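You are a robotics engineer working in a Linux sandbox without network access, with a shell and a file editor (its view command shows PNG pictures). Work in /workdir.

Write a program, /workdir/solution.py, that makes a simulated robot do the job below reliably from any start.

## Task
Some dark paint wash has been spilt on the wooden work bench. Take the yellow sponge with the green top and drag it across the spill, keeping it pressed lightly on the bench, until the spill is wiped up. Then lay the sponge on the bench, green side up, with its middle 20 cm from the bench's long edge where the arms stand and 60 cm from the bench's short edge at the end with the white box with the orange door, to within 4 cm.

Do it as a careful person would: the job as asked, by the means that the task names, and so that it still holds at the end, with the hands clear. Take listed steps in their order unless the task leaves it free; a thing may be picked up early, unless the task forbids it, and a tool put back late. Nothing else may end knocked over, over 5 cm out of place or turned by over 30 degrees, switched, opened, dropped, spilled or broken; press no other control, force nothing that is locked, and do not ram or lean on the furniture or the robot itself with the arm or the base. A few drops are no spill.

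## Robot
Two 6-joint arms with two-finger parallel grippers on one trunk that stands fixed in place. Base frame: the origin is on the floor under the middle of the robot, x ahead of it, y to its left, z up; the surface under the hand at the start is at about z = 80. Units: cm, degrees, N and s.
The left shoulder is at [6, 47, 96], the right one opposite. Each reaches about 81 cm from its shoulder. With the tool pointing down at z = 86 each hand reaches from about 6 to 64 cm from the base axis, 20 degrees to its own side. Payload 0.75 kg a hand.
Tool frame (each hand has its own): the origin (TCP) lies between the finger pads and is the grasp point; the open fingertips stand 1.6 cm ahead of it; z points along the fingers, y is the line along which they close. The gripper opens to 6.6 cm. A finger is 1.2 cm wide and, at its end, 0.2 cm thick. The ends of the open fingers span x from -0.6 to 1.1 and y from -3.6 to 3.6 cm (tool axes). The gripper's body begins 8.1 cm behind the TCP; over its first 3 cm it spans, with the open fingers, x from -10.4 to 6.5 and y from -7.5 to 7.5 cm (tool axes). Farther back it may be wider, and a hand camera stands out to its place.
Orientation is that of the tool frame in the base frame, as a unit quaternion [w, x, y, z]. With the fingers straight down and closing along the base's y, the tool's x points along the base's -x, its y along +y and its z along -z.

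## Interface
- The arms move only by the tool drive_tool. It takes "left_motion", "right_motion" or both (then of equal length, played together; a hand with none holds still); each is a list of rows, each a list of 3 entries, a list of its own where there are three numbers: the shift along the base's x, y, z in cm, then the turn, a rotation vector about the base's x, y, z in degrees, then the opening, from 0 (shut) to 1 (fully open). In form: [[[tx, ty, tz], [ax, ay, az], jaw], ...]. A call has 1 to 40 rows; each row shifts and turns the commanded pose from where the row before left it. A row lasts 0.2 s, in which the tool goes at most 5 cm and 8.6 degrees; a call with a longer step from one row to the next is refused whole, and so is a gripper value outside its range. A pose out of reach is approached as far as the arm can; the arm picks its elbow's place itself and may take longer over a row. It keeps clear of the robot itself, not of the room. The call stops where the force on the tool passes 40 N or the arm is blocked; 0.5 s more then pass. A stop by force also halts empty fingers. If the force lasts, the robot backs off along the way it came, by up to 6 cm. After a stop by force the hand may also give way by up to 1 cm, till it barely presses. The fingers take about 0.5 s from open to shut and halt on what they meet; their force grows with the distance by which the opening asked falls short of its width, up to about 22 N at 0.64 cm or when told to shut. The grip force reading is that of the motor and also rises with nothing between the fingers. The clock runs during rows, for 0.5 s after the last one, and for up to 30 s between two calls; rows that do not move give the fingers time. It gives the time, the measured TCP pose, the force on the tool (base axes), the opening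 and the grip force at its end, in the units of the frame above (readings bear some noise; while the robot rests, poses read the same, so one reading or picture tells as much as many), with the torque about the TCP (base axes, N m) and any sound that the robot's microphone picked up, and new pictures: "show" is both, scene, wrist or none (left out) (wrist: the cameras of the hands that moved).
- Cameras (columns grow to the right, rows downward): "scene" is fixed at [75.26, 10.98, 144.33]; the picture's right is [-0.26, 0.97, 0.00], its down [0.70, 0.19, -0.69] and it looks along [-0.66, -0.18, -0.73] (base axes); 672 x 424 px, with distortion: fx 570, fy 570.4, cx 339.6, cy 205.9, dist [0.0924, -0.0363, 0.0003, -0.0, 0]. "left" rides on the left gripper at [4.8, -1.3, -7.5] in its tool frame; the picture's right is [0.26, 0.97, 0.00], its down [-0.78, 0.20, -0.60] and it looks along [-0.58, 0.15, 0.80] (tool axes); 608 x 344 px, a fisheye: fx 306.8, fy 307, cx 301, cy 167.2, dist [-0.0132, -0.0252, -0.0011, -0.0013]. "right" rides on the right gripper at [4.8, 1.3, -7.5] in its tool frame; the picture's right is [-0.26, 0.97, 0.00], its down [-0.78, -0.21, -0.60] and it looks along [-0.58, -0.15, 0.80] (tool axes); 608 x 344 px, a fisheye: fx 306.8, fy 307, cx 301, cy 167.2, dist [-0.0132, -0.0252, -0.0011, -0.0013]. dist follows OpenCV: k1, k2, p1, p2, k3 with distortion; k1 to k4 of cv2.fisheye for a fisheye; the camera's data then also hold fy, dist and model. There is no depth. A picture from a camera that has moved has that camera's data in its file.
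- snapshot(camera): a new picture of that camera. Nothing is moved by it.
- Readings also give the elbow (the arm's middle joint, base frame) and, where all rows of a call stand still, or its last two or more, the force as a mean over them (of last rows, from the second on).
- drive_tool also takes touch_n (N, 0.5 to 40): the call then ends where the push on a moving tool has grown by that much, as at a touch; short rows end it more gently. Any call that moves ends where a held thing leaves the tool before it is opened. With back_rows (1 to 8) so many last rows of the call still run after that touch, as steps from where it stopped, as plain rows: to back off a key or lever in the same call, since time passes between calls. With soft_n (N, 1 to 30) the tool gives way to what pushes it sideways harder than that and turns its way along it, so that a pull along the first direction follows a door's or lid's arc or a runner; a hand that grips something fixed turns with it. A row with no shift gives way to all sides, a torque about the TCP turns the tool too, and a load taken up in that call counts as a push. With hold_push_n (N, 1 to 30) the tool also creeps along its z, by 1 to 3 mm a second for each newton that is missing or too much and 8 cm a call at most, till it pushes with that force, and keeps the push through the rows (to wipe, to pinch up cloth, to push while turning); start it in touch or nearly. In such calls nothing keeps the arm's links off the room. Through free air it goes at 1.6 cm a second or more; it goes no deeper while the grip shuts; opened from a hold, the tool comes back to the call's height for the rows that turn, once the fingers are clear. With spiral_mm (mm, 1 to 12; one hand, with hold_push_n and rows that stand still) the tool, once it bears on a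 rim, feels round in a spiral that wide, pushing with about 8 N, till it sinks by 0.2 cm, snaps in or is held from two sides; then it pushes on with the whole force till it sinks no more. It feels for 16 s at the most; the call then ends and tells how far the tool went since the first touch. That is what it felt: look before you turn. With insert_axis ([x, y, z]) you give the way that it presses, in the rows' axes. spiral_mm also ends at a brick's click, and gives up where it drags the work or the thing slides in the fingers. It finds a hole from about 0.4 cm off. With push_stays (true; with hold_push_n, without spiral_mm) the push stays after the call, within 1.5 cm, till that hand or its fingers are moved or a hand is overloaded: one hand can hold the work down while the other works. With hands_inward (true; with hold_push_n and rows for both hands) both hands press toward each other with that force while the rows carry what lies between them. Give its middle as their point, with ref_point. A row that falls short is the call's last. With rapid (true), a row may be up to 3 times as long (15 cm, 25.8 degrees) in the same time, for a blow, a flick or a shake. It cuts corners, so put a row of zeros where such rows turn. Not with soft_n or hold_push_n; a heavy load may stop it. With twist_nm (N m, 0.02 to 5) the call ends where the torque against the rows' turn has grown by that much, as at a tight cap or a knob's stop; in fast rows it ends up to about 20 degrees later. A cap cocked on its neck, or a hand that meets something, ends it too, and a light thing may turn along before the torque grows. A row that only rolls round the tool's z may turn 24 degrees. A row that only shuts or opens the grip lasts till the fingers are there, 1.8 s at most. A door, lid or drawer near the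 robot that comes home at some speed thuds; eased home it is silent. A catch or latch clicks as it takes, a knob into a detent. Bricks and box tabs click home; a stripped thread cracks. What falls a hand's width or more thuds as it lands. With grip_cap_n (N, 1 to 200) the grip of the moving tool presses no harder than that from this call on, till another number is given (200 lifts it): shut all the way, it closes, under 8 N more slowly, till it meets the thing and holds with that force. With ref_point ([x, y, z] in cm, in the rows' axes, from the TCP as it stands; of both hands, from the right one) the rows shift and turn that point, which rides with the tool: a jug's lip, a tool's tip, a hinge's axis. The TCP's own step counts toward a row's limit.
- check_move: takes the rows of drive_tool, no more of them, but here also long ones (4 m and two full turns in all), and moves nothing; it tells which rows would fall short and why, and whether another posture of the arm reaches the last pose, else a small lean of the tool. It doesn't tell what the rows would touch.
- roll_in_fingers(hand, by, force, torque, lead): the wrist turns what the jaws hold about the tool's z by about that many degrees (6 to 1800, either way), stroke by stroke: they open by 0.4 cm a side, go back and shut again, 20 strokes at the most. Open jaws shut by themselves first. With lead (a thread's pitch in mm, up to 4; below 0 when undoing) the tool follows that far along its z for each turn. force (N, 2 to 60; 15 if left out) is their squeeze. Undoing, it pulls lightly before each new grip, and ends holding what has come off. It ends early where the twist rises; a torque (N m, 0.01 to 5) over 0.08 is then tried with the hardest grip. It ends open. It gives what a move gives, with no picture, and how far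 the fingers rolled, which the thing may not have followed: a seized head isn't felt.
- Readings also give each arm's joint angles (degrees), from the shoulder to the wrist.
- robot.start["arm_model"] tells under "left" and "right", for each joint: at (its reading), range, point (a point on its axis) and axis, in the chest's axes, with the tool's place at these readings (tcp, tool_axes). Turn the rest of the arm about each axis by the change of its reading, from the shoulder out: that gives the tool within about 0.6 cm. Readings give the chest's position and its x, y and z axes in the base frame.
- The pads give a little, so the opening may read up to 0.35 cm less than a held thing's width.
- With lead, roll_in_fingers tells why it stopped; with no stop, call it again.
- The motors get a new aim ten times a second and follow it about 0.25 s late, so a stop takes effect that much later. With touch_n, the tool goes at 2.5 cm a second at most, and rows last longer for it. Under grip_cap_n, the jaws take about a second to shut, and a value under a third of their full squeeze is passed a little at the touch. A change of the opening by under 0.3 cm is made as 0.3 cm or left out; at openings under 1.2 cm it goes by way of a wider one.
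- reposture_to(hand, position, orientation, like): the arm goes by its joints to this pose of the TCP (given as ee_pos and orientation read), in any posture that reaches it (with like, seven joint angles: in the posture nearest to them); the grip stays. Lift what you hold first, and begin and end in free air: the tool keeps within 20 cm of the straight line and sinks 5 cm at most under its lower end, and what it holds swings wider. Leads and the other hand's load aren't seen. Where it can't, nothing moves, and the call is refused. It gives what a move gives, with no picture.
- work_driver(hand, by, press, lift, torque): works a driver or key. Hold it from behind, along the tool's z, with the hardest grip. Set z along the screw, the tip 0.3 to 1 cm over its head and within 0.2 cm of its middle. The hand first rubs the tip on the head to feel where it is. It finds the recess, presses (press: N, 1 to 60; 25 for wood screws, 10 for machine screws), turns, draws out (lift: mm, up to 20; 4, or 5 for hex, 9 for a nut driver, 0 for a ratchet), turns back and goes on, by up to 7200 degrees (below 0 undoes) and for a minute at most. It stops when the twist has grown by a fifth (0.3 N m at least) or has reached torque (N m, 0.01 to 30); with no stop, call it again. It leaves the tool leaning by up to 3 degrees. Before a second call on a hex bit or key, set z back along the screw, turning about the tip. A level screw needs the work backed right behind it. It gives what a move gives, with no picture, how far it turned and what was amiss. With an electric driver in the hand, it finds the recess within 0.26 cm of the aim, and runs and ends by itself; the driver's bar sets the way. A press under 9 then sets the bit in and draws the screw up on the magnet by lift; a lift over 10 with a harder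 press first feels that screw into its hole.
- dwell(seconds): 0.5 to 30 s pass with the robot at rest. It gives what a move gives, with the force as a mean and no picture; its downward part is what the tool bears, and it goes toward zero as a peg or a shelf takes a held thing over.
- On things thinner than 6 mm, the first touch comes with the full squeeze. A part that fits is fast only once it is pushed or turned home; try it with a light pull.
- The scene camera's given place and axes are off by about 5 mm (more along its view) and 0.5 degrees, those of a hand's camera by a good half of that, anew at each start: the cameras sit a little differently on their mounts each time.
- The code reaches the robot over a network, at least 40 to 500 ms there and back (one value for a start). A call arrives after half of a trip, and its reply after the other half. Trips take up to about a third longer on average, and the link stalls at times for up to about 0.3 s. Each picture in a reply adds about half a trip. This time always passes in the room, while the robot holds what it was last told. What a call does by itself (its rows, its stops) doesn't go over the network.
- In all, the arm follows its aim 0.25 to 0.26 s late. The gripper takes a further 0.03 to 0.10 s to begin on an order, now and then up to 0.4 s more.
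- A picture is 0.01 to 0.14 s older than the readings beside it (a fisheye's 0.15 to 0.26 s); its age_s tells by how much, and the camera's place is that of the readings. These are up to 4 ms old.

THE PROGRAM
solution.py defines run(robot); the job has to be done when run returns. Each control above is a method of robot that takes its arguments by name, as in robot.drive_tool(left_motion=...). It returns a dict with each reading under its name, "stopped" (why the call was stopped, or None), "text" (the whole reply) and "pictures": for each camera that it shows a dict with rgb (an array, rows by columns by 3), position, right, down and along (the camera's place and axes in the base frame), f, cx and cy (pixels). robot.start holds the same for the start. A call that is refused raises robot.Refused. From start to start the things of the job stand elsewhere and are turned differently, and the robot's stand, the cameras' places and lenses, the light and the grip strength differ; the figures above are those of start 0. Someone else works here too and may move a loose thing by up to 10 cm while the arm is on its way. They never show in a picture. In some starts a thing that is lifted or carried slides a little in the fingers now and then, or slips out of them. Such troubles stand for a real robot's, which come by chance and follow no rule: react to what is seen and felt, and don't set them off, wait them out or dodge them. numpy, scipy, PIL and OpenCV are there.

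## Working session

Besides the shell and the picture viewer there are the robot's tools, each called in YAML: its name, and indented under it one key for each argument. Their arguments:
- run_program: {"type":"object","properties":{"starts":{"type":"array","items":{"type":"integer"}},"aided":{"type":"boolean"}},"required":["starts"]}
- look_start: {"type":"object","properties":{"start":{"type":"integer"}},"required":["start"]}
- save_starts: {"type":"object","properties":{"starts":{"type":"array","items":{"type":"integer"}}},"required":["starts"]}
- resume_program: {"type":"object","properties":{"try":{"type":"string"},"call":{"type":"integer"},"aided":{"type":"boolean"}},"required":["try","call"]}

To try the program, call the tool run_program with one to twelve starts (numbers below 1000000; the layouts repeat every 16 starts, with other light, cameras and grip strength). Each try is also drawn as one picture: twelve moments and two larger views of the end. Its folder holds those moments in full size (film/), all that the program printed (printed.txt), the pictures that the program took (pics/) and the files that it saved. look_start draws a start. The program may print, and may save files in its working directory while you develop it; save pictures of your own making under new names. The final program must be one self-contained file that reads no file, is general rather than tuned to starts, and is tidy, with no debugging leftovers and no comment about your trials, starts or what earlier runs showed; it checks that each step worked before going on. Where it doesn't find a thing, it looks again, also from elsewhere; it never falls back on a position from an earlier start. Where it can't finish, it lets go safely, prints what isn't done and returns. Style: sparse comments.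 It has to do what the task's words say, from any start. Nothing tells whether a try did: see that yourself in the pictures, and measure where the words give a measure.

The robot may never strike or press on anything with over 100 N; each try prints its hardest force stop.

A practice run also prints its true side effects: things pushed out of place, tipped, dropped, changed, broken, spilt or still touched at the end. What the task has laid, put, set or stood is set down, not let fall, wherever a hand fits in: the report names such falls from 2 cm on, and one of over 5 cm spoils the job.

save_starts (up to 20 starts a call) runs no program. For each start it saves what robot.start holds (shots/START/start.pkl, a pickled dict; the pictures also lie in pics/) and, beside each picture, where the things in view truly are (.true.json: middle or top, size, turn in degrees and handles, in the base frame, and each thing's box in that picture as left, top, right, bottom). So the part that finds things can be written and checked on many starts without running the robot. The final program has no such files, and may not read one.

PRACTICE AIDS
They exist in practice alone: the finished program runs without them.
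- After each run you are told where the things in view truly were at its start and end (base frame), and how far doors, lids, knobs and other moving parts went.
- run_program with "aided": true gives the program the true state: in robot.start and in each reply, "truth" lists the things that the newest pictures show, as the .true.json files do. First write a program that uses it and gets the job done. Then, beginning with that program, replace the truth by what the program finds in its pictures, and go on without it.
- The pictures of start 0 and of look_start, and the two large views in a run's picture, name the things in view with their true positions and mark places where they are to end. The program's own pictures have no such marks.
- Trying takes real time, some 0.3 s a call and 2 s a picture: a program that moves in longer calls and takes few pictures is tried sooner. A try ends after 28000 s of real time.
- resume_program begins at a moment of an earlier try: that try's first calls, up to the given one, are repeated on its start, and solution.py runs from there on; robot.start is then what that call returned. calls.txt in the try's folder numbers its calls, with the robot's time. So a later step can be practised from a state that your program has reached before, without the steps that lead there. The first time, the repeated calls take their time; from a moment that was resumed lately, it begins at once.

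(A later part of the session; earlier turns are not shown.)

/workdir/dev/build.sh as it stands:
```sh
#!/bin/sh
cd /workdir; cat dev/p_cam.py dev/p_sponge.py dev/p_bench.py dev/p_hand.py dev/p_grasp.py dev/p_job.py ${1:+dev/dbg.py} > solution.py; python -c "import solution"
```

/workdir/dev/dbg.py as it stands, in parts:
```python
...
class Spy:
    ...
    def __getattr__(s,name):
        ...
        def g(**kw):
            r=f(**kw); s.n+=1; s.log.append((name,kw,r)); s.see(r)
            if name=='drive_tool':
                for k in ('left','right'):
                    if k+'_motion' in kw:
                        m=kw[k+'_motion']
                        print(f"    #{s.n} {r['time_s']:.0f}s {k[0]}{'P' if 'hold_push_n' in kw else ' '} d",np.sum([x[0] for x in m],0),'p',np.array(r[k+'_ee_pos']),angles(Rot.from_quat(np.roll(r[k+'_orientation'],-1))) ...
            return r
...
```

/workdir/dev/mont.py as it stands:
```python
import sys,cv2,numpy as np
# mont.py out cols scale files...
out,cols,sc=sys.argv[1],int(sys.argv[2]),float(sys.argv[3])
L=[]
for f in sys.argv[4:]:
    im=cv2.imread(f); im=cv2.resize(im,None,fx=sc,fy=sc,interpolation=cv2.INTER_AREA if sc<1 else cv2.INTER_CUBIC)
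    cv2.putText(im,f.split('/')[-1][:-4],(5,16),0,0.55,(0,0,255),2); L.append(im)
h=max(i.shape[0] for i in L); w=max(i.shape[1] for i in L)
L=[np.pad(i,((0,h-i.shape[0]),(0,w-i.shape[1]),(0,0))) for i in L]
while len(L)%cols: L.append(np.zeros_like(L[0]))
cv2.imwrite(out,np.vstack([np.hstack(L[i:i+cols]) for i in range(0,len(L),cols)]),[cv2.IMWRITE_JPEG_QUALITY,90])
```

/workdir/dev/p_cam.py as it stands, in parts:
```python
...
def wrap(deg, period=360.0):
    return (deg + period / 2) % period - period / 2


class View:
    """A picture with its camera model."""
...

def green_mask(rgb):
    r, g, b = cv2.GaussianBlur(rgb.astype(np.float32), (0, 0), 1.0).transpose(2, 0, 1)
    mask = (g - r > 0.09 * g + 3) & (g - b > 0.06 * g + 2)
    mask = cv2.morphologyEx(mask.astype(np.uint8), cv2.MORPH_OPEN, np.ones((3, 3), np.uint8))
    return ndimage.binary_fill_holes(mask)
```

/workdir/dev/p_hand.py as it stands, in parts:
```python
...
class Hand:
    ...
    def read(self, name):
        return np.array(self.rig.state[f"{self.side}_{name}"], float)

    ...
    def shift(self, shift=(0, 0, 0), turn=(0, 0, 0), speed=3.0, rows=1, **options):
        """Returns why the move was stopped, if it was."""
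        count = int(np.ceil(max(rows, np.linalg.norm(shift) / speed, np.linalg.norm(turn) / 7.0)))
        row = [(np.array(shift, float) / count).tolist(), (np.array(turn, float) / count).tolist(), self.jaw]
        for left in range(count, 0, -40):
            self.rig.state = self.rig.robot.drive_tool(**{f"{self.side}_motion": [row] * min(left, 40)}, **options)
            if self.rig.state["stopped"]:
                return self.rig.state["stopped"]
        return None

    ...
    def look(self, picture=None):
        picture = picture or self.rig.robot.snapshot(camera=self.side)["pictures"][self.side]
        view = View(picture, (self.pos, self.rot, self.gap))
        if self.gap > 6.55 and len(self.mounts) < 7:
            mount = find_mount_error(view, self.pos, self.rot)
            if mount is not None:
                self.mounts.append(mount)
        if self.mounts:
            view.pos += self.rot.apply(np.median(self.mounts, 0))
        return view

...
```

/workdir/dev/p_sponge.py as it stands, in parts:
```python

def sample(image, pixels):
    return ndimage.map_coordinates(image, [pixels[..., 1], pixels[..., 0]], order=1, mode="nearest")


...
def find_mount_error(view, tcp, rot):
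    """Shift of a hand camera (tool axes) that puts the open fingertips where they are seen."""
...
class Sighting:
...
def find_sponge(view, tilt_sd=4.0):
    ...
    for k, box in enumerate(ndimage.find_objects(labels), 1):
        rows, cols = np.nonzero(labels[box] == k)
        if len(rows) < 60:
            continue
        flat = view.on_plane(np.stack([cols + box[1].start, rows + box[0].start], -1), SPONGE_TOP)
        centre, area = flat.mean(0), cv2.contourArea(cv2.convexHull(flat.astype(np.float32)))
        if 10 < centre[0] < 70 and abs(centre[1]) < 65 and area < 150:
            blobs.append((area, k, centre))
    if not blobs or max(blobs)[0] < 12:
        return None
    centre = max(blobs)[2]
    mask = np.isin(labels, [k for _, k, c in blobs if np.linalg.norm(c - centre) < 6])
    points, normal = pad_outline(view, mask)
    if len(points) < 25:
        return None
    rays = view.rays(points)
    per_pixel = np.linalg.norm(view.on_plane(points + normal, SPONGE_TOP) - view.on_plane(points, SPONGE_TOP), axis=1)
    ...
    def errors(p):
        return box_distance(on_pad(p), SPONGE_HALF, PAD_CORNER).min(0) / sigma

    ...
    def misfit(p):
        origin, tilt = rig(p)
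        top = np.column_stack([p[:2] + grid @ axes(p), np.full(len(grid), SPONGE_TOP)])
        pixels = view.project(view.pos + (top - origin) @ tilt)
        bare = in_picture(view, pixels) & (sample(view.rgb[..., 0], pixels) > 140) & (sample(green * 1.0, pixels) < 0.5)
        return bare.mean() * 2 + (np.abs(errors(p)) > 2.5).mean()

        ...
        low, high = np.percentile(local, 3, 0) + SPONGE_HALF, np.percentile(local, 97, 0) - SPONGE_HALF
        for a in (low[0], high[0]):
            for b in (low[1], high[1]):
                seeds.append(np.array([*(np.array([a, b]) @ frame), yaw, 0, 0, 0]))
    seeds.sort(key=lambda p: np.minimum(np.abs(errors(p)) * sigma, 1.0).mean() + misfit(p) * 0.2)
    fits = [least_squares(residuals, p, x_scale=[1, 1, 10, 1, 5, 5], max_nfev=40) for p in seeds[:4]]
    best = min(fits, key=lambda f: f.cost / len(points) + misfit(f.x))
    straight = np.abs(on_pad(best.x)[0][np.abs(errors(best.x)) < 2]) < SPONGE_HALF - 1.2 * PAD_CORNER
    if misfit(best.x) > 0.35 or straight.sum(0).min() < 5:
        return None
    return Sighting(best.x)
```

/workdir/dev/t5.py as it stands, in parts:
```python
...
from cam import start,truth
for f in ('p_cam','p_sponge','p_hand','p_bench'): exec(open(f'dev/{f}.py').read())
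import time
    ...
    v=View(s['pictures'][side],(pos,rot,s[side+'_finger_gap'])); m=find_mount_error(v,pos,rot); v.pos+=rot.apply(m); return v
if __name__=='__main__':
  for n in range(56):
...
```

```bash
cd /workdir; ls runs/011_start9/pics/*.png | tail -20; grep -n "let_go" -A14 runs/011_start9/printed.txt | cut -c1-200 | head -30; python dev/mont.py dev/m.jpg 2 1 runs/011_start8/pics/017_left.png runs/011_start8/pics/019_left.png $(ls runs/011_start9/pics/*_left.png | tail -6 | head -4)
```

```text
runs/011_start9/pics/006_right.png
runs/011_start9/pics/011_scene.png
runs/011_start9/pics/012_scene.png
runs/011_start9/pics/013_scene.png
runs/011_start9/pics/016_left.png
runs/011_start9/pics/020_left.png
runs/011_start9/pics/023_left.png
runs/011_start9/pics/026_left.png
runs/011_start9/pics/033_left.png
runs/011_start9/pics/035_left.png
runs/011_start9/pics/037_left.png
runs/011_start9/pics/040_left.png
runs/011_start9/pics/069_scene.png
runs/011_start9/pics/071_right.png
runs/011_start9/pics/084_left.png
runs/011_start9/pics/094_left.png
runs/011_start9/pics/102_left.png
runs/011_start9/pics/111_left.png
runs/011_start9/pics/119_left.png
runs/011_start9/pics/129_scene.png
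87:> let_go at #64
88-    #65 93s l  d [0. 0. 1.] p [40.48  8.66 82.93] [-48.   31.9  -2.4] F [0.5, -2.1, -2.4] g 2.96 29.3 
89-    #66 95s l  d [0. 0. 0.] p [40.55  8.85 82.86] [-47.4  31.6  -2.2] F [6.1, -4.1, -1.8] g 6.56 0.1 
90-    #67 96s l  d [0.  0.  1.5] p [40.17  9.16 83.12] [-48.   30.3  -2.2] F [1.8, -4.5, -9.6] g 6.56 0.1 
91-    #68 98s l  d [0.   0.   1.24] p [40.08  9.16 84.12] [-48.   30.   -2.3] F [-0.4, -0.4, -10.5] g 6.56 0.0 
92-  #69 see hand None truth ([40.4, 8.2, 81.6], 129.0, 0)
93-    #70 99s l  d [ 0.    0.   -0.96] p [40.32  8.94 84.34] [-47.9  30.9  -2.2] F [4.1, -4.1, -0.9] g 6.56 0.0 
94-    #71 101s l  d [-0.24  0.22 -1.18] p [40.29  8.96 84.12] [-48.   32.   -2.2] F [3.0, -5.5, 4.0] g 6.56 0.0 
95-    #72 102s l  d [-0.21  0.2  -0.96] p [40.25  9.   83.64] [-47.9  32.6  -2.1] F [2.2, -2.2, 7.0] g 6.56 0.0 
96-    #73 103s l  d [0.33 0.3  0.  ] p [40.61  9.4  83.52] [-44.6  32.5  -2.3] F [0.3, 1.2, 5.8] g 6.57 0.3 
97-    #74 104s l  d [0.   0.   0.84] p [40.41  9.6  83.35] [-44.6  31.5  -2.3] F [1.3, 0.3, -2.2] g 6.56 0.0 
98-    #75 105s l  d [0.   0.   1.01] p [40.06  9.94 83.1 ] [-44.6  29.9  -2.2] F [0.2, 1.2, -10.5] g 6.56 0.1 
99-    #76 107s l  d [0.   0.   1.26] p [40.03  9.97 84.24] [-44.6  29.8  -2.2] F [-0.3, 0.9, -10.5] g 6.56 0.2 
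100-  #77 see hand None truth ([40.8, 8.5, 81.6], 130.0, 0)
101-    #78 108s l  d [ 0.    0.   -1.08] p [40.24  9.71 84.49] [-44.7  30.9  -2.3] F [2.7, -2.1, 0.3] g 6.56 0.1 
--
129:< let_go None
130-< release None
131-    #106 144s l  d [-9.16 26.3   7.65] p [ 29.47  37.35 101.62] [-1.1  1.7  0.4] F [9.4, -4.2, 0.4] g 6.56 0.1 
132-  #107 see scene ([40.28, 7.94], 129.7, -0.03, [-0.0, -0.1]) truth ([40.4, 8.2, 81.6], 130.0, 0)
133-The spill is wiped up.
134-The sponge lies at its place.
```

View /workdir/dev/m.jpg

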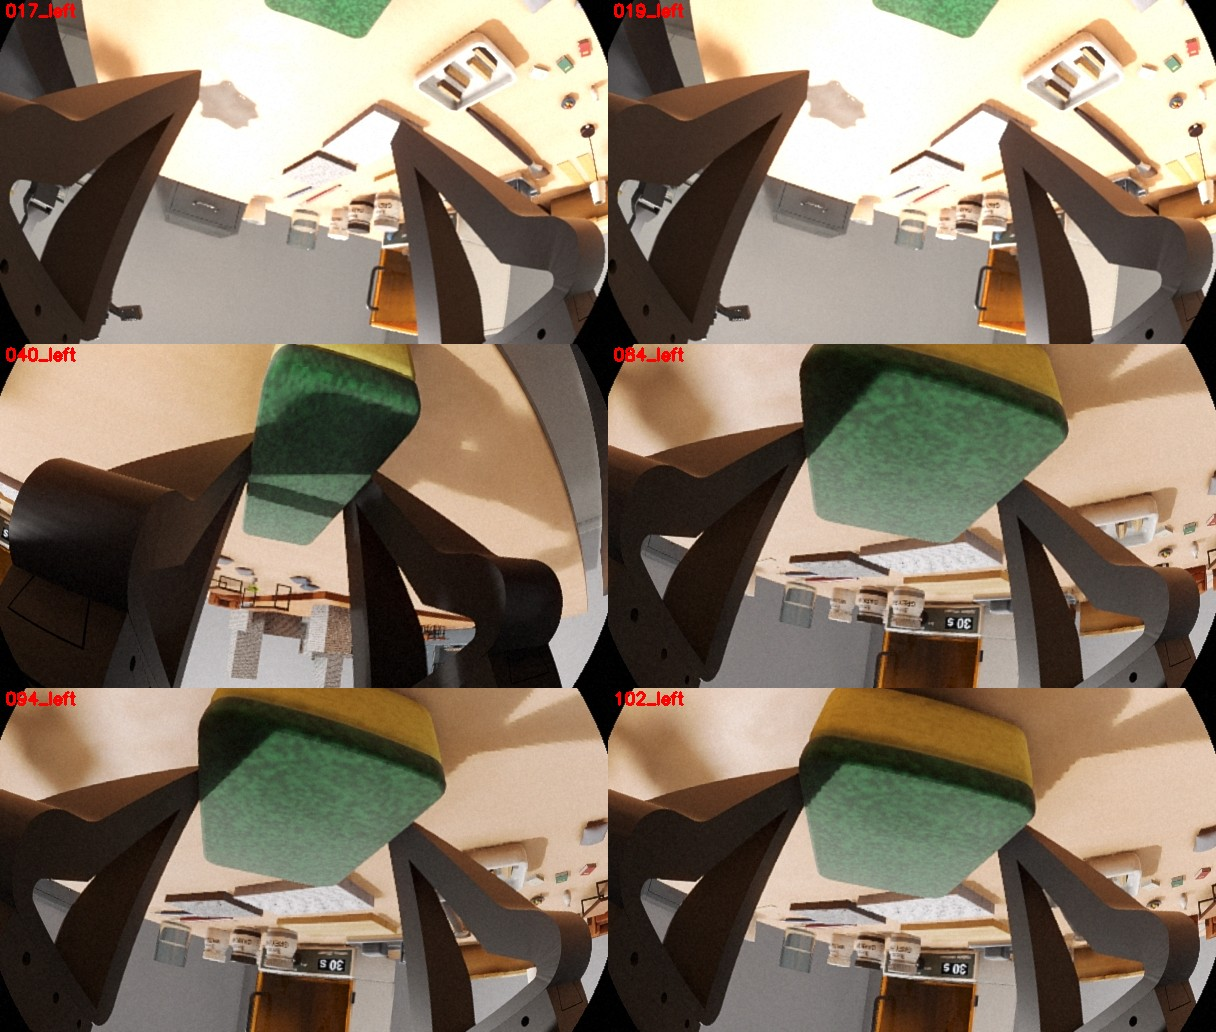

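```bash
cd /workdir; cat > dev/t9.py <<'EOF'
import sys,pickle; sys.path.insert(0,'dev')
for f in ('p_cam','p_sponge','p_hand','p_bench'): exec(open(f'dev/{f}.py').read())
np.set_printoptions(precision=2,suppress=True,linewidth=200)
def views(run):
    """yields (call no, side, View, truth) for snapshots in a run"""
    import glob
    log=pickle.load(open(glob.glob(f'runs/{run}*/log.pkl')[0],'rb'))
    st=log[0][2]; mounts={'left':[],'right':[]}
    for n,(name,kw,r) in enumerate(log):
        if name in('drive_tool',): st=r
        for side,p in (r.get('pictures') or {}).items():
            tr=[t for t in r.get('truth') or [] if t['name']=='sponge']
            tr=tr and tr[0]
            if side=='scene': yield n,side,View(p),tr; continue
            rot=Rot.from_quat(np.roll(st[side+'_orientation'],-1)); pos=np.array(st[side+'_ee_pos']); gap=st[side+'_finger_gap']
            v=View(p,(pos,rot,gap))
            if gap>6.55 and len(mounts[side])<7:
                m=find_mount_error(v,pos,rot)
                if m is not None: mounts[side].append(m)
            if mounts[side]: v.pos+=rot.apply(np.median(mounts[side],0))
            yield n,side,v,tr
if __name__=='__main__':
    src=open('dev/p_sponge.py').read().replace("    if misfit(best.x) > 0.35","    print('   best',best.x,'misfit %.2f'%misfit(best.x),straight.sum(0),len(points),[round(f.cost/len(points),2) for f in fits]); DBG.append((points,errors(best.x)))\n    if misfit(best.x) > 0.35").replace("    if not blobs or","    print('   blobs',[(round(a),c) for a,_,c in blobs])\n    if not blobs or")
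    DBG=[]; exec(src)
    L=[]
    for n,side,v,tr in views(sys.argv[1]):
        if n in map(int,sys.argv[2:]):
            print(n,side,tr and (tr['centre'],tr['yaw'])); DBG.clear(); s=find_sponge(v,8.0); print('  ',s)
            im=v.rgb[...,::-1].copy(); g=green_mask(v.rgb); im[g^ndimage.binary_erosion(g)]=(255,0,255)
            if DBG:
                for p,e in zip(*DBG[0]): cv2.circle(im,tuple(np.round(p).astype(int).tolist()),2,(0,0,255) if abs(e)>2.5 else (255,255,0),-1)
            L.append(im)
    while len(L)%2: L.append(0*L[0])
    cv2.imwrite('dev/m.jpg',np.vstack([np.hstack(L[i:i+2]) for i in range(0,len(L),2)]))
EOF
grep "see hand" runs/011_start9/printed.txt | cut -c1-150; python dev/t9.py 011_start9 69 77
```

```text
  #14 see hand ([25.74, 18.42], 24.5, 0.2, [1.6, 0.2]) truth ([26.7, 18.0, 81.6], -158.0, 0)
  #17 see hand ([26.5, 18.68], 25.3, 0.1, [1.9, -1.8]) truth ([26.7, 18.0, 81.6], -158.0, 0)
  #20 see hand ([26.55, 18.56], 25.5, 0.03, [1.7, -1.6]) truth ([26.7, 18.0, 81.6], -158.0, 0)
  #22 see hand ([26.53, 18.55], 25.4, -0.03, [1.8, -1.5]) truth ([26.7, 18.0, 81.6], -158.0, 0)
  #28 see hand ([26.99, 17.07], 25.7, -0.07, [2.1, -1.6]) truth ([27.4, 16.6, 81.6], -158.0, 0)
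  #30 see hand ([27.01, 16.98], 25.7, -0.09, [1.4, -1.8]) truth ([27.4, 16.6, 81.6], -158.0, 0)
  #32 see hand ([26.99, 16.97], 26.3, -0.06, [1.2, -2.2]) truth ([27.4, 16.6, 81.6], -157.0, 0)
  #69 see hand None truth ([40.4, 8.2, 81.6], 129.0, 0)
  #77 see hand None truth ([40.8, 8.5, 81.6], 130.0, 0)
  #84 see hand None truth ([40.4, 8.1, 81.6], 130.0, 0)
  #92 see hand None truth ([41.2, 8.8, 81.6], 132.0, 0)
  #99 see hand None truth ([40.4, 8.2, 81.6], 131.0, 0)
69 left ([40.4, 8.2, 81.6], 129.0)
   blobs [(59, array([39.88,  9.7 ]))]
   best [ 40.38   8.49 131.01  -0.26  -1.78   3.89] misfit 0.00 [15  1] 25 [np.float64(0.11), np.float64(0.11), np.float64(0.11), np.float64(0.11)]
   None
77 left ([40.8, 8.5, 81.6], 130.0)
   blobs [(59, array([40.23,  9.94]))]
   best [ 40.86   8.79 131.42  -0.14  -1.23   3.89] misfit 0.00 [18  0] 32 [np.float64(0.17), np.float64(0.18), np.float64(0.17), np.float64(0.17)]
   None
```

View /workdir/dev/m.jpg

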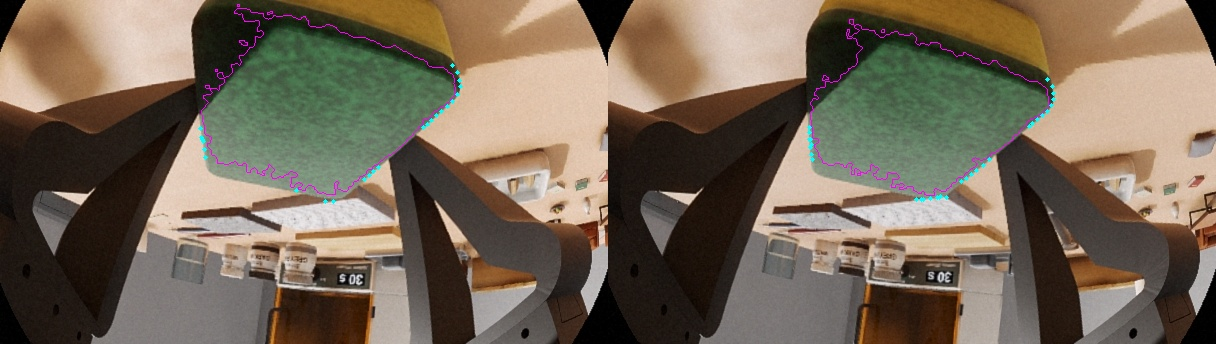

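```bash
cd /workdir; cat > dev/t10.py <<'EOF'
exec(open('dev/t9.py').read().split("if __name__")[0])
for n,side,v,tr in views('011_start9'):
    if n==69:
        im=cv2.GaussianBlur(v.rgb.astype(np.float32),(0,0),1.5)
        for nm,(x,y) in dict(shadow=(215,35),shadow2=(200,55),side=(400,45),glare=(230,170),glare2=(290,183),mid=(320,100),yellow=(400,20),finger=(120,120),finger2=(420,190),wood=(150,50),shadewood=(60,40),floor=(200,300)).items(): print(nm,im[y,x])
EOF
python dev/t10.py
```

```text
shadow [20.76 23.29 12.74]
shadow2 [30.81 27.87 17.36]
side [43.28 47.93 26.13]
glare [136.69 149.15 130.67]
glare2 [132.33 148.95 130.53]
mid [ 77.89 113.45  80.18]
yellow [152.33 108.16  35.9 ]
finger [63.86 41.58 28.21]
finger2 [20.69 10.19  7.6 ]
wood [227.68 207.72 193.34]
shadewood [138.36  95.66  61.08]
floor [124.61 120.08 118.62]
```

```bash
cd /workdir; for s in 2 7; do echo == $s; sed -n '/> shut/,/< let_go/p' runs/011_start$s/printed.txt | cut -c1-170; done
```

```text
== 2
> shut at #31
    #32 28s l  d [0. 0. 0.] p [43.41 17.97 83.67] [-87.3  26.7  -1.2] F [-12.2, 4.4, 2.7] g 3.32 17.9 
< shut (None, 'ahead 0.21 lean 25.0 rest 83.51')
> wipe at #33
    #34 29s l  d [0.   0.   1.34] p [43.21 18.11 83.74] [-87.1  26.3  -2.3] F [-2.3, -0.4, -4.8] g 3.32 17.9 
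    #35 30s l  d [0.   0.   1.27] p [42.88 18.31 84.23] [-87.6  25.4  -3.2] F [-2.2, -0.4, -9.4] g 3.32 17.5 
    #36 31s l  d [0.   0.   0.78] p [42.83 18.33 84.91] [-87.4  25.4  -3.2] F [-1.3, -0.1, -10.3] g 3.32 17.2 
    #37 32s l  d [ 0.   0.  -0.8] p [43.03 18.24 84.98] [-87.5  25.8  -2.7] F [1.1, -0.5, -2.9] g 3.32 17.6 
    #38 33s l  d [-4.14 -8.17  0.  ] p [39.15 10.32 85.87] [-87.2  26.2  -1.7] F [-10.5, 10.3, 3.5] g 3.32 17.5 
    #39 36s l  d [ -7.95 -15.42   0.  ] p [31.55 -4.82 85.87] [-56.1  25.2  -0.7] F [-7.7, 16.7, 0.2] g 3.32 17.5 
    #40 39s lP d [0. 0. 0.] p [31.72 -5.21 83.32] [-56.   25.9  -0.7] F [0.7, -0.7, 9.6] g 3.32 17.9 
    #41 42s lP d [0. 0. 0.] p [31.73 -5.21 83.28] [-56.   26.   -0.6] F [1.3, -0.9, 8.1] g 3.32 17.7 
    #42 44s lP d [10.08  7.17  0.  ] p [41.21  1.57 82.85] [-56.4  25.7  -0.8] F [0.4, -5.8, 4.4] g 3.32 17.8 
    #43 46s lP d [-10.01  -6.67   0.  ] p [32.27 -4.3  82.54] [-55.7  26.   -0.5] F [-4.3, 16.6, 6.5] g 3.32 17.5 
    #44 47s lP d [-1.07 -0.8   0.  ] p [31.21 -5.07 82.52] [-55.7  26.1  -0.5] F [-4.3, 17.3, 6.0] g 3.32 18.1 
    #45 48s lP d [ 2.33 -3.56  0.  ] p [32.62 -8.98 82.41] [-56.3  26.   -0.6] F [-10.2, 20.6, 6.8] g 3.3 17.0 
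    #46 49s lP d [0.92 0.35 0.  ] p [33.14 -9.05 82.41] [-56.5  26.   -0.8] F [-12.3, 18.1, 6.6] g 3.32 18.1 
    #47 51s lP d [11.02  7.48  0.  ] p [44.17 -1.68 82.04] [-56.6  25.8  -0.8] F [-11.3, 10.2, 3.7] g 3.32 18.0 
    #48 54s lP d [-10.63  -6.95   0.  ] p [35.   -7.78 81.67] [-55.6  26.2  -0.4] F [-6.6, 19.7, 7.3] g 3.32 17.5 
    #49 55s lP d [-1.46 -0.85  0.  ] p [33.57 -8.62 81.63] [-55.6  26.3  -0.4] F [-5.1, 19.1, 6.1] g 3.32 17.9 
    #50 56s l  d [0.  0.  1.5] p [33.11 -8.51 81.7 ] [-55.6  25.   -0.6] F [-3.1, 10.0, -0.9] g 3.32 17.9 
    #51 57s l  d [0.   0.   1.43] p [32.74 -8.37 81.8 ] [-55.6  23.6  -0.4] F [-2.0, 5.1, -5.5] g 3.32 17.5 
    #52 58s l  d [0.   0.   1.33] p [32.55 -8.21 82.18] [-55.7  22.7  -0.3] F [-0.8, 0.6, -8.6] g 3.32 17.5 
    #53 58s l  d [0.   0.   0.95] p [32.56 -8.24 83.1 ] [-55.8  22.6  -0.3] F [0.6, -0.1, -9.2] g 3.32 17.2 
    #54 59s l  d [ 0.   0.  -0.8] p [32.62 -8.41 83.2 ] [-56.   23.2  -0.4] F [10.4, -21.5, -3.7] g 3.32 17.4 
    #55 62s l  d [ 6.22 23.97  0.  ] p [38.7  14.95 84.35] [-44.3  26.   -1.7] F [11.0, -11.1, -6.0] g 3.32 17.9 
< wipe None
> inspect at #55
    #57 65s r  d [ 3.18 30.17 -1.64] p [32.59 -8.24 98.9 ] [52.8  0.5  0.2] F [-10.9, -16.8, -6.1] g 6.6 0.1 
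    #59 67s r  d [ -3.59 -29.76   1.1 ] p [ 29.11 -37.36  99.89] [ 1.  -0.5 -0.3] F [11.9, 5.9, 1.5] g 6.6 0.1 
< inspect (True, np.float64(53.6875))
    #60 68s l  d [1.99 1.35 0.  ] p [40.64 16.47 84.88] [-41.4  26.4  -1.7] F [-6.4, 4.7, -3.6] g 3.32 17.0 
> release at #60
    #61 71s lP d [0. 0. 0.] p [41.08 16.2  83.67] [-41.3  27.6  -1.8] F [0.8, -1.9, 5.0] g 3.32 17.3 
    #62 74s lP d [0. 0. 0.] p [41.09 16.19 82.19] [-41.3  27.6  -1.8] F [2.1, -2.8, 6.5] g 3.32 17.6 
    #63 76s lP d [0. 0. 0.] p [41.13 16.2  82.01] [-41.3  27.9  -1.8] F [-1.6, 1.1, 6.7] g 3.32 17.8 
> let_go at #63
    #64 77s l  d [0. 0. 1.] p [40.89 16.37 81.89] [-41.7  26.6  -1.7] F [-2.2, 0.0, -4.7] g 3.32 17.6 
    #65 80s l  d [0. 0. 0.] p [40.89 16.33 81.91] [-41.5  26.8  -1.9] F [5.4, -3.6, 0.4] g 6.6 0.1 
    #66 81s l  d [0.  0.  1.5] p [40.58 16.67 82.29] [-41.4  25.   -1.8] F [-0.9, 1.1, -9.9] g 6.6 0.1 
    #67 82s l  d [0.   0.   1.12] p [40.53 16.69 83.43] [-41.3  25.   -1.8] F [-0.4, 0.6, -10.4] g 6.6 0.1 
  #68 see hand ([41.07, 16.1], 138.4, -0.22, [0.5, -0.9]) truth ([40.9, 15.5, 81.6], -42.0, 0)
    #69 84s l  d [0.   0.   1.38] p [40.6  16.66 84.76] [-41.3  25.   -1.8] F [0.4, 0.4, -10.1] g 6.6 0.0 
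  #70 see hand ([41.06, 16.1], 138.2, -0.17, [0.4, -1.0]) truth ([40.9, 15.5, 81.6], -42.0, 0)
    #71 85s l  d [0.   0.   7.54] p [40.85 16.4  92.3 ] [-41.3  25.1  -1.8] F [0.3, -0.1, -9.1] g 6.6 0.1 
< let_go None
== 7
> shut at #33
    #34 34s r  d [0. 0. 0.] p [29.18  1.32 83.09] [17.4 30.7 -0.4] F [-3.4, -11.6, 5.5] g 3.31 18.8 
< shut (None, 'ahead 0.42 lean 30.5 rest 83.03')
> wipe at #35
    #36 35s r  d [0.   0.   1.44] p [29.14  1.14 83.19] [17.7 30.  -1.4] F [-0.3, -1.9, -3.6] g 3.31 18.2 
    #37 36s r  d [0.   0.   1.34] p [29.    0.81 83.52] [17.6 29.  -2.2] F [1.4, 0.6, -9.7] g 3.28 18.6 
    #38 37s r  d [0.   0.   1.01] p [29.03  0.9  84.39] [17.6 29.1 -2.3] F [-0.1, 1.0, -9.8] g 3.28 18.2 
    #39 38s r  d [ 0.   0.  -0.8] p [29.08  1.06 84.51] [17.5 29.4 -1.9] F [1.9, 8.7, -4.0] g 3.28 18.2 
    #40 40s r  d [ 2.85 -3.26  0.  ] p [31.79 -2.06 84.18] [17.4 29.  -1.8] F [5.0, 18.5, -5.9] g 3.28 18.3 
    #41 41s r  d [ 5.43 -6.21  0.  ] p [37.14 -8.08 84.36] [42.  29.8  1.3] F [7.1, 12.7, -6.3] g 3.28 18.6 
    #42 45s rP d [0. 0. 0.] p [37.44 -7.84 83.68] [42.1 31.8  1.6] F [0.0, -0.9, 5.5] g 3.28 18.6 
    #43 48s rP d [0. 0. 0.] p [37.54 -7.73 83.5 ] [42.2 32.3  1.6] F [1.9, 3.5, 7.4] g 3.28 18.7 
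    #44 50s rP d [  8.74 -10.61   0.  ] p [ 45.7  -17.78  83.13] [42.5 32.5  1.9] F [-12.3, -1.8, 7.3] g 3.31 19.9 
    #45 51s rP d [ 0.58 -0.56  0.  ] p [ 46.17 -18.32  83.12] [42.8 32.5  1.9] F [-14.1, -2.8, 8.0] g 3.35 19.5 
    #46 54s rP d [-8.95 10.05  0.  ] p [38.15 -9.36 82.76] [41.9 32.2  1.6] F [-5.8, -12.8, 6.6] g 3.31 19.2 
    #47 54s rP d [-0.93  1.09  0.  ] p [37.19 -8.27 82.74] [41.9 32.2  1.6] F [-5.5, -13.2, 6.3] g 3.31 18.2 
    #48 56s rP d [1.84 1.63 0.  ] p [38.48 -6.26 82.67] [42.4 32.3  1.7] F [-10.9, -12.6, 7.3] g 3.31 18.9 
    #49 58s rP d [  9.61 -10.46   0.  ] p [ 47.97 -16.11  82.49] [42.7 32.6  1.7] F [-14.1, -3.9, 8.1] g 3.31 19.6 
    #50 61s rP d [-8.94  9.47  0.  ] p [39.85 -7.72 82.18] [41.8 32.2  1.7] F [-5.4, -11.5, 5.8] g 3.31 19.0 
    #51 61s rP d [-0.82  1.08  0.  ] p [39.07 -6.76 82.17] [41.8 32.3  1.5] F [-5.9, -14.4, 7.8] g 3.31 19.5 
    #52 62s r  d [0.  0.  1.5] p [38.7  -6.63 82.18] [42.1 31.   1.4] F [1.2, 0.0, -4.3] g 3.31 19.0 
    #53 64s r  d [0.   0.   1.49] p [38.24 -6.91 82.46] [41.9 29.4  1.2] F [0.0, -0.9, -9.9] g 3.31 18.7 
    #54 65s r  d [0.   0.   1.21] p [38.3  -6.85 83.73] [41.9 29.4  1.2] F [0.4, -0.8, -10.4] g 3.31 18.0 
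    #55 65s r  d [ 0.   0.  -0.8] p [38.41 -6.68 83.89] [41.9 30.   1.3] F [3.0, 1.9, -2.4] g 3.31 18.9 
    #56 69s r  d [  5.18 -24.3    0.  ] p [ 43.46 -30.29  84.16] [23.7 30.7 -0.1] F [12.9, 6.1, -6.8] g 3.31 19.1 
    #57 70s r  d [ 0.13 -0.69  0.  ] p [ 43.62 -31.11  84.26] [22.8 30.4 -0.1] F [6.6, 3.6, -10.2] g 3.31 18.9 
< wipe None
> inspect at #57
    #59 73s l  d [  3.48 -36.06  -1.34] p [32.38  2.38 98.77] [-57.2   0.   -0.3] F [-12.9, 22.6, -8.4] g 6.59 0.2 
    #61 76s l  d [-3.38 35.62  1.23] p [ 29.14  37.48 100.31] [-0.6  0.2  0.2] F [11.6, -5.6, 2.4] g 6.59 0.0 
< inspect (True, np.float64(49.375))
    #62 78s r  d [ 0.89 12.15  0.  ] p [ 44.6  -19.29  85.17] [22.6 31.8 -0.2] F [-9.0, -8.7, 2.5] g 3.31 19.0 
    #63 81s r  d [ 1.55 22.78  0.  ] p [46.38  3.38 84.69] [51.1 30.1 -0.3] F [-15.6, -17.6, 0.7] g 3.31 18.7 
> release at #63
    #64 84s rP d [0. 0. 0.] p [46.56  3.74 82.11] [51.2 30.9 -0.3] F [-1.2, -0.3, 8.7] g 3.31 19.1 
    #65 87s rP d [0. 0. 0.] p [46.57  3.75 82.11] [51.2 31.  -0.2] F [-2.6, -3.8, 6.8] g 3.31 19.0 
> let_go at #65
    #66 88s r  d [0. 0. 1.] p [46.55  3.74 82.12] [51.4 30.9 -0.3] F [3.3, 2.9, 1.1] g 3.31 18.9 
    #67 90s r  d [0. 0. 0.] p [46.02  3.94 82.15] [52.  30.2 -0.3] F [-6.5, -4.9, 1.8] g 6.59 0.1 
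    #68 91s r  d [0.  0.  1.5] p [45.92  3.61 82.14] [52.3 28.8 -0.5] F [1.9, 4.5, -4.2] g 6.59 0.1 
    #69 92s r  d [0.   0.   1.51] p [45.8   3.2  82.19] [52.  27.3 -0.3] F [-0.1, 0.6, -8.8] g 6.59 0.0 
    #70 94s r  d [0.   0.   1.46] p [45.82  3.23 83.62] [52.  27.2 -0.2] F [0.9, 0.3, -9.2] g 6.59 0.0 
  #71 see hand ([46.55, 4.35], 52.1, -0.32, [0.5, 2.1]) truth ([46.9, 3.9, 81.6], 50.0, 0)
    #72 95s r  d [0.   0.   1.43] p [45.87  3.3  85.04] [51.8 27.2 -0.2] F [0.4, 0.7, -9.1] g 6.59 0.0 
  #73 see hand ([46.59, 4.35], 52.0, -0.28, [0.4, 2.1]) truth ([46.9, 3.9, 81.6], 50.0, 0)
    #74 97s r  d [0.   0.   7.26] p [46.17  3.64 92.23] [52.  27.2 -0.1] F [0.2, 0.2, -7.8] g 6.59 0.0 
< let_go None
```

View /workdir/runs/011_start2/film.png

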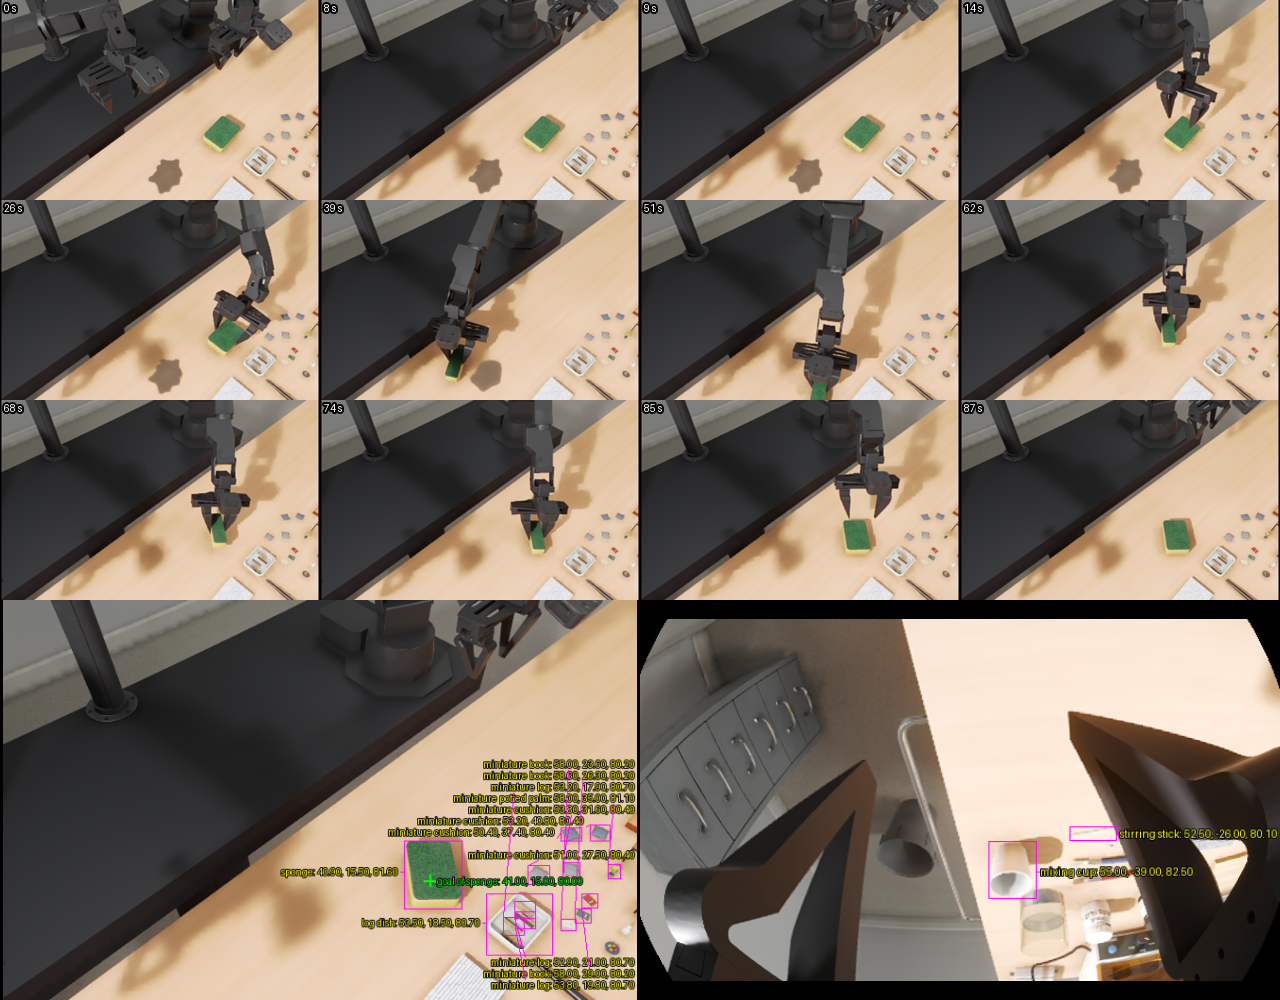

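```bash
cd /workdir; cp dev/p_sponge.py dev/old_sponge.py; cp dev/p_cam.py dev/old_cam.py; python - <<'EOF'
s=open('dev/p_cam.py').read()
a=s.index('def green_mask'); b=s.index('def sample')
s=s[:a]+'''def green_mask(rgb):
    """What is clearly green, with the shaded or glaring parts that adjoin it."""
    r, g, b = cv2.GaussianBlur(rgb.astype(np.float32), (0, 0), 1.0).transpose(2, 0, 1)
    clear = ndimage.binary_opening((g - r > 0.09 * g + 3) & (g - b > 0.06 * g + 2), np.ones((3, 3)))
    faint = ndimage.binary_opening((g - r > 0.02 * g + 0.5) & (g - b > 0.06 * g + 1), np.ones((3, 3)))
    return ndimage.binary_fill_holes(ndimage.binary_dilation(clear, iterations=30, mask=faint))


'''+s[b:]
open('dev/p_cam.py','w').write(s)
EOF
cat > dev/t11.py <<'EOF'
exec(open('dev/t9.py').read().split("if __name__")[0])
import glob
from multiprocessing import Pool
old={}; exec(open('dev/old_cam.py').read()+open('dev/old_sponge.py').read(),old)
def one(run):
    out=[]
    for n,side,v,tr in views(run):
        if not tr or (v.hand and v.hand[2]<6.4): continue
        if v.hand and np.linalg.norm(v.hand[0][:2]-tr['centre'][:2])>12: continue
        if v.hand is None and tr['centre'][2]>81.8: continue
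        r=[f(v,6.0) for f in (old['find_sponge'],find_sponge)]
        d=[None if s is None else np.round([*(s.xy-tr['centre'][:2]),wrap(s.yaw-tr['yaw'],180),s.rise,*s.tilt.as_rotvec(degrees=True)[:2]],2) for s in r]
        flag=(d[0] is None) or (d[1] is None) or (np.abs(d[0]-d[1])/[.15,.15,1,.15,1.5,1.5]).max()>1
        out.append((flag,f'{run} #{n} {side} {d[0]} {d[1]}'))
    return out
runs=[d.split('/')[-1] for a in sys.argv[1:] for d in sorted(glob.glob(f'runs/{a}*'))]
with Pool(4) as p: R=sum(p.map(one,runs),[])
print(len(R),'views'); print('\n'.join(t for f,t in R if f and 'start8' not in t))
EOF
nproc; time OMP_NUM_THREADS=1 python dev/t11.py 010 011; python dev/t9.py 011_start9 69 77 22 32
```

```text
2
209 views
010_start3 #0 left None None
011_start6 #0 left None None
011_start9 #0 left None None
011_start9 #69 left None None
011_start9 #77 left None None
011_start9 #84 left None None
011_start9 #92 left None None
011_start9 #99 left None None
22 left ([26.7, 18.0, 81.6], -158.0)
   blobs [(48, array([25.23, 18.4 ]))]
   best [26.53 18.53 25.37 -0.01  1.78 -1.49] misfit 0.00 [48 23] 95 [np.float64(0.02), np.float64(0.02), np.float64(0.02), np.float64(0.02)]
   <__main__.Sighting object at 0x7f4052c0a900>
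32 left ([27.4, 16.6, 81.6], -157.0)
   blobs [(51, array([24.95, 15.74]))]
   best [26.97 16.96 26.25 -0.05  1.18 -2.2 ] misfit 0.02 [19 26] 59 [np.float64(0.17), np.float64(0.17), np.float64(0.17), np.float64(0.17)]
   <__main__.Sighting object at 0x7f4052c57890>
69 left ([40.4, 8.2, 81.6], 129.0)
   blobs [(59, array([39.88,  9.7 ]))]
   best [ 40.38   8.49 131.01  -0.26  -1.78   3.89] misfit 0.00 [15  1] 25 [np.float64(0.11), np.float64(0.11), np.float64(0.11), np.float64(0.11)]
   None
77 left ([40.8, 8.5, 81.6], 130.0)
   blobs [(59, array([40.23,  9.94]))]
   best [ 40.86   8.79 131.42  -0.14  -1.23   3.89] misfit 0.00 [18  0] 32 [np.float64(0.17), np.float64(0.18), np.float64(0.17), np.float64(0.17)]
   NoneTraceback (most recent call last):
  File "<stdin>", line 2, in <module>
ValueError: substring not found

real	0m15.829s
user	0m29.427s
sys	0m1.328s
```

View /workdir/dev/m.jpg

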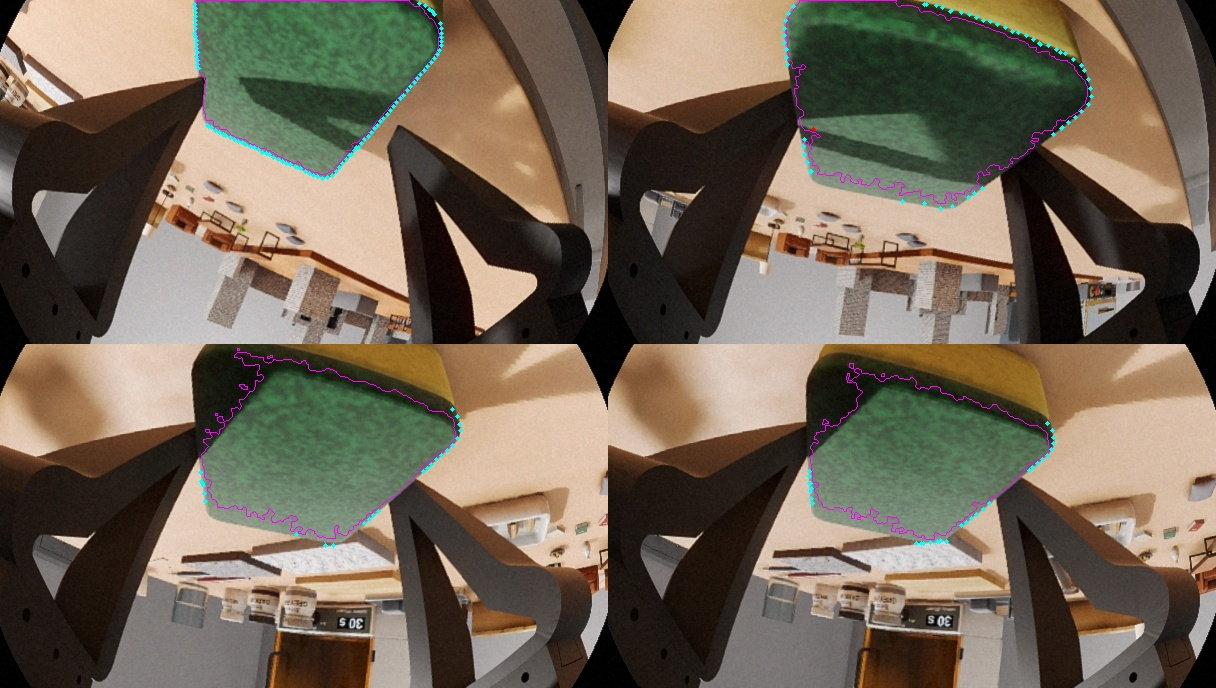

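```bash
cd /workdir; python - <<'EOF'
s=open('dev/p_cam.py').read()
a=s.index('def green_mask')
s=s[:a]+'''def green_mask(rgb):
    """What is clearly green, with the shaded or glaring parts that adjoin it."""
    r, g, b = cv2.GaussianBlur(rgb.astype(np.float32), (0, 0), 1.0).transpose(2, 0, 1)
    clear = ndimage.binary_opening((g - r > 0.09 * g + 3) & (g - b > 0.06 * g + 2), np.ones((3, 3)))
    faint = ndimage.binary_opening((g - r > 0.02 * g + 0.5) & (g - b > 0.06 * g + 1), np.ones((3, 3)))
    return ndimage.binary_fill_holes(ndimage.binary_dilation(clear, iterations=30, mask=faint))
'''
open('dev/p_cam.py','w').write(s)
EOF
head -5 dev/p_sponge.py; time OMP_NUM_THREADS=1 python dev/t11.py 010 011; python dev/t9.py 011_start9 69 77 22 32
```

```text
def sample(image, pixels):
    return ndimage.map_coordinates(image, [pixels[..., 1], pixels[..., 0]], order=1, mode="nearest")

209 views
010_start3 #0 left None None
011_start5 #0 left [ 0.1  -0.98 -2.42 -0.24 -0.48  0.47] [-0.05 -1.09 -2.35 -0.27 -0.77  0.87]
011_start6 #0 left None None
011_start9 #0 left None None
011_start9 #69 left None [ 0.28  0.31  3.55 -0.46  1.63 -1.28]
011_start9 #77 left None [ 0.34  0.36  2.93 -0.41  2.56 -1.95]
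011_start9 #84 left None [ 0.47  0.39  3.47 -0.39  2.45 -1.73]
011_start9 #92 left None [ 0.41  0.48  2.94 -0.33  2.71 -1.66]
011_start9 #99 left None [ 0.51  0.44  3.37 -0.39  2.4  -1.46]
22 left ([26.7, 18.0, 81.6], -158.0)
   blobs [(50, array([25.27, 18.42]))]
   best [26.52 18.53 25.4  -0.01  1.79 -1.39] misfit 0.00 [45 23] 91 [np.float64(0.02), np.float64(0.02), np.float64(0.02), np.float64(0.02)]
   <__main__.Sighting object at 0x7fea69df2900>
32 left ([27.4, 16.6, 81.6], -157.0)
   blobs [(56, array([25.12, 15.83]))]
   best [26.96 16.96 25.9  -0.08  1.63 -1.43] misfit 0.00 [26 51] 102 [np.float64(0.06), np.float64(0.06), np.float64(0.06), np.float64(0.06)]
   <__main__.Sighting object at 0x7fea69e3f890>
69 left ([40.4, 8.2, 81.6], 129.0)
   blobs [(68, array([39.73,  9.53]))]
   best [ 40.68   8.52 132.53  -0.46   1.66  -1.31] misfit 0.04 [17 40] 76 [np.float64(0.22), np.float64(0.22), np.float64(0.22), np.float64(0.22)]
   <__main__.Sighting object at 0x7fea69e3f390>
77 left ([40.8, 8.5, 81.6], 130.0)
   blobs [(68, array([40.11,  9.78]))]
   best [ 41.14   8.86 132.91  -0.41   2.58  -1.96] misfit 0.04 [22 57] 107 [np.float64(0.18), np.float64(0.18), np.float64(0.18), np.float64(0.18)]
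   <__main__.Sighting object at 0x7fea69438640>
real	0m18.264s
user	0m32.385s
sys	0m1.184s
```

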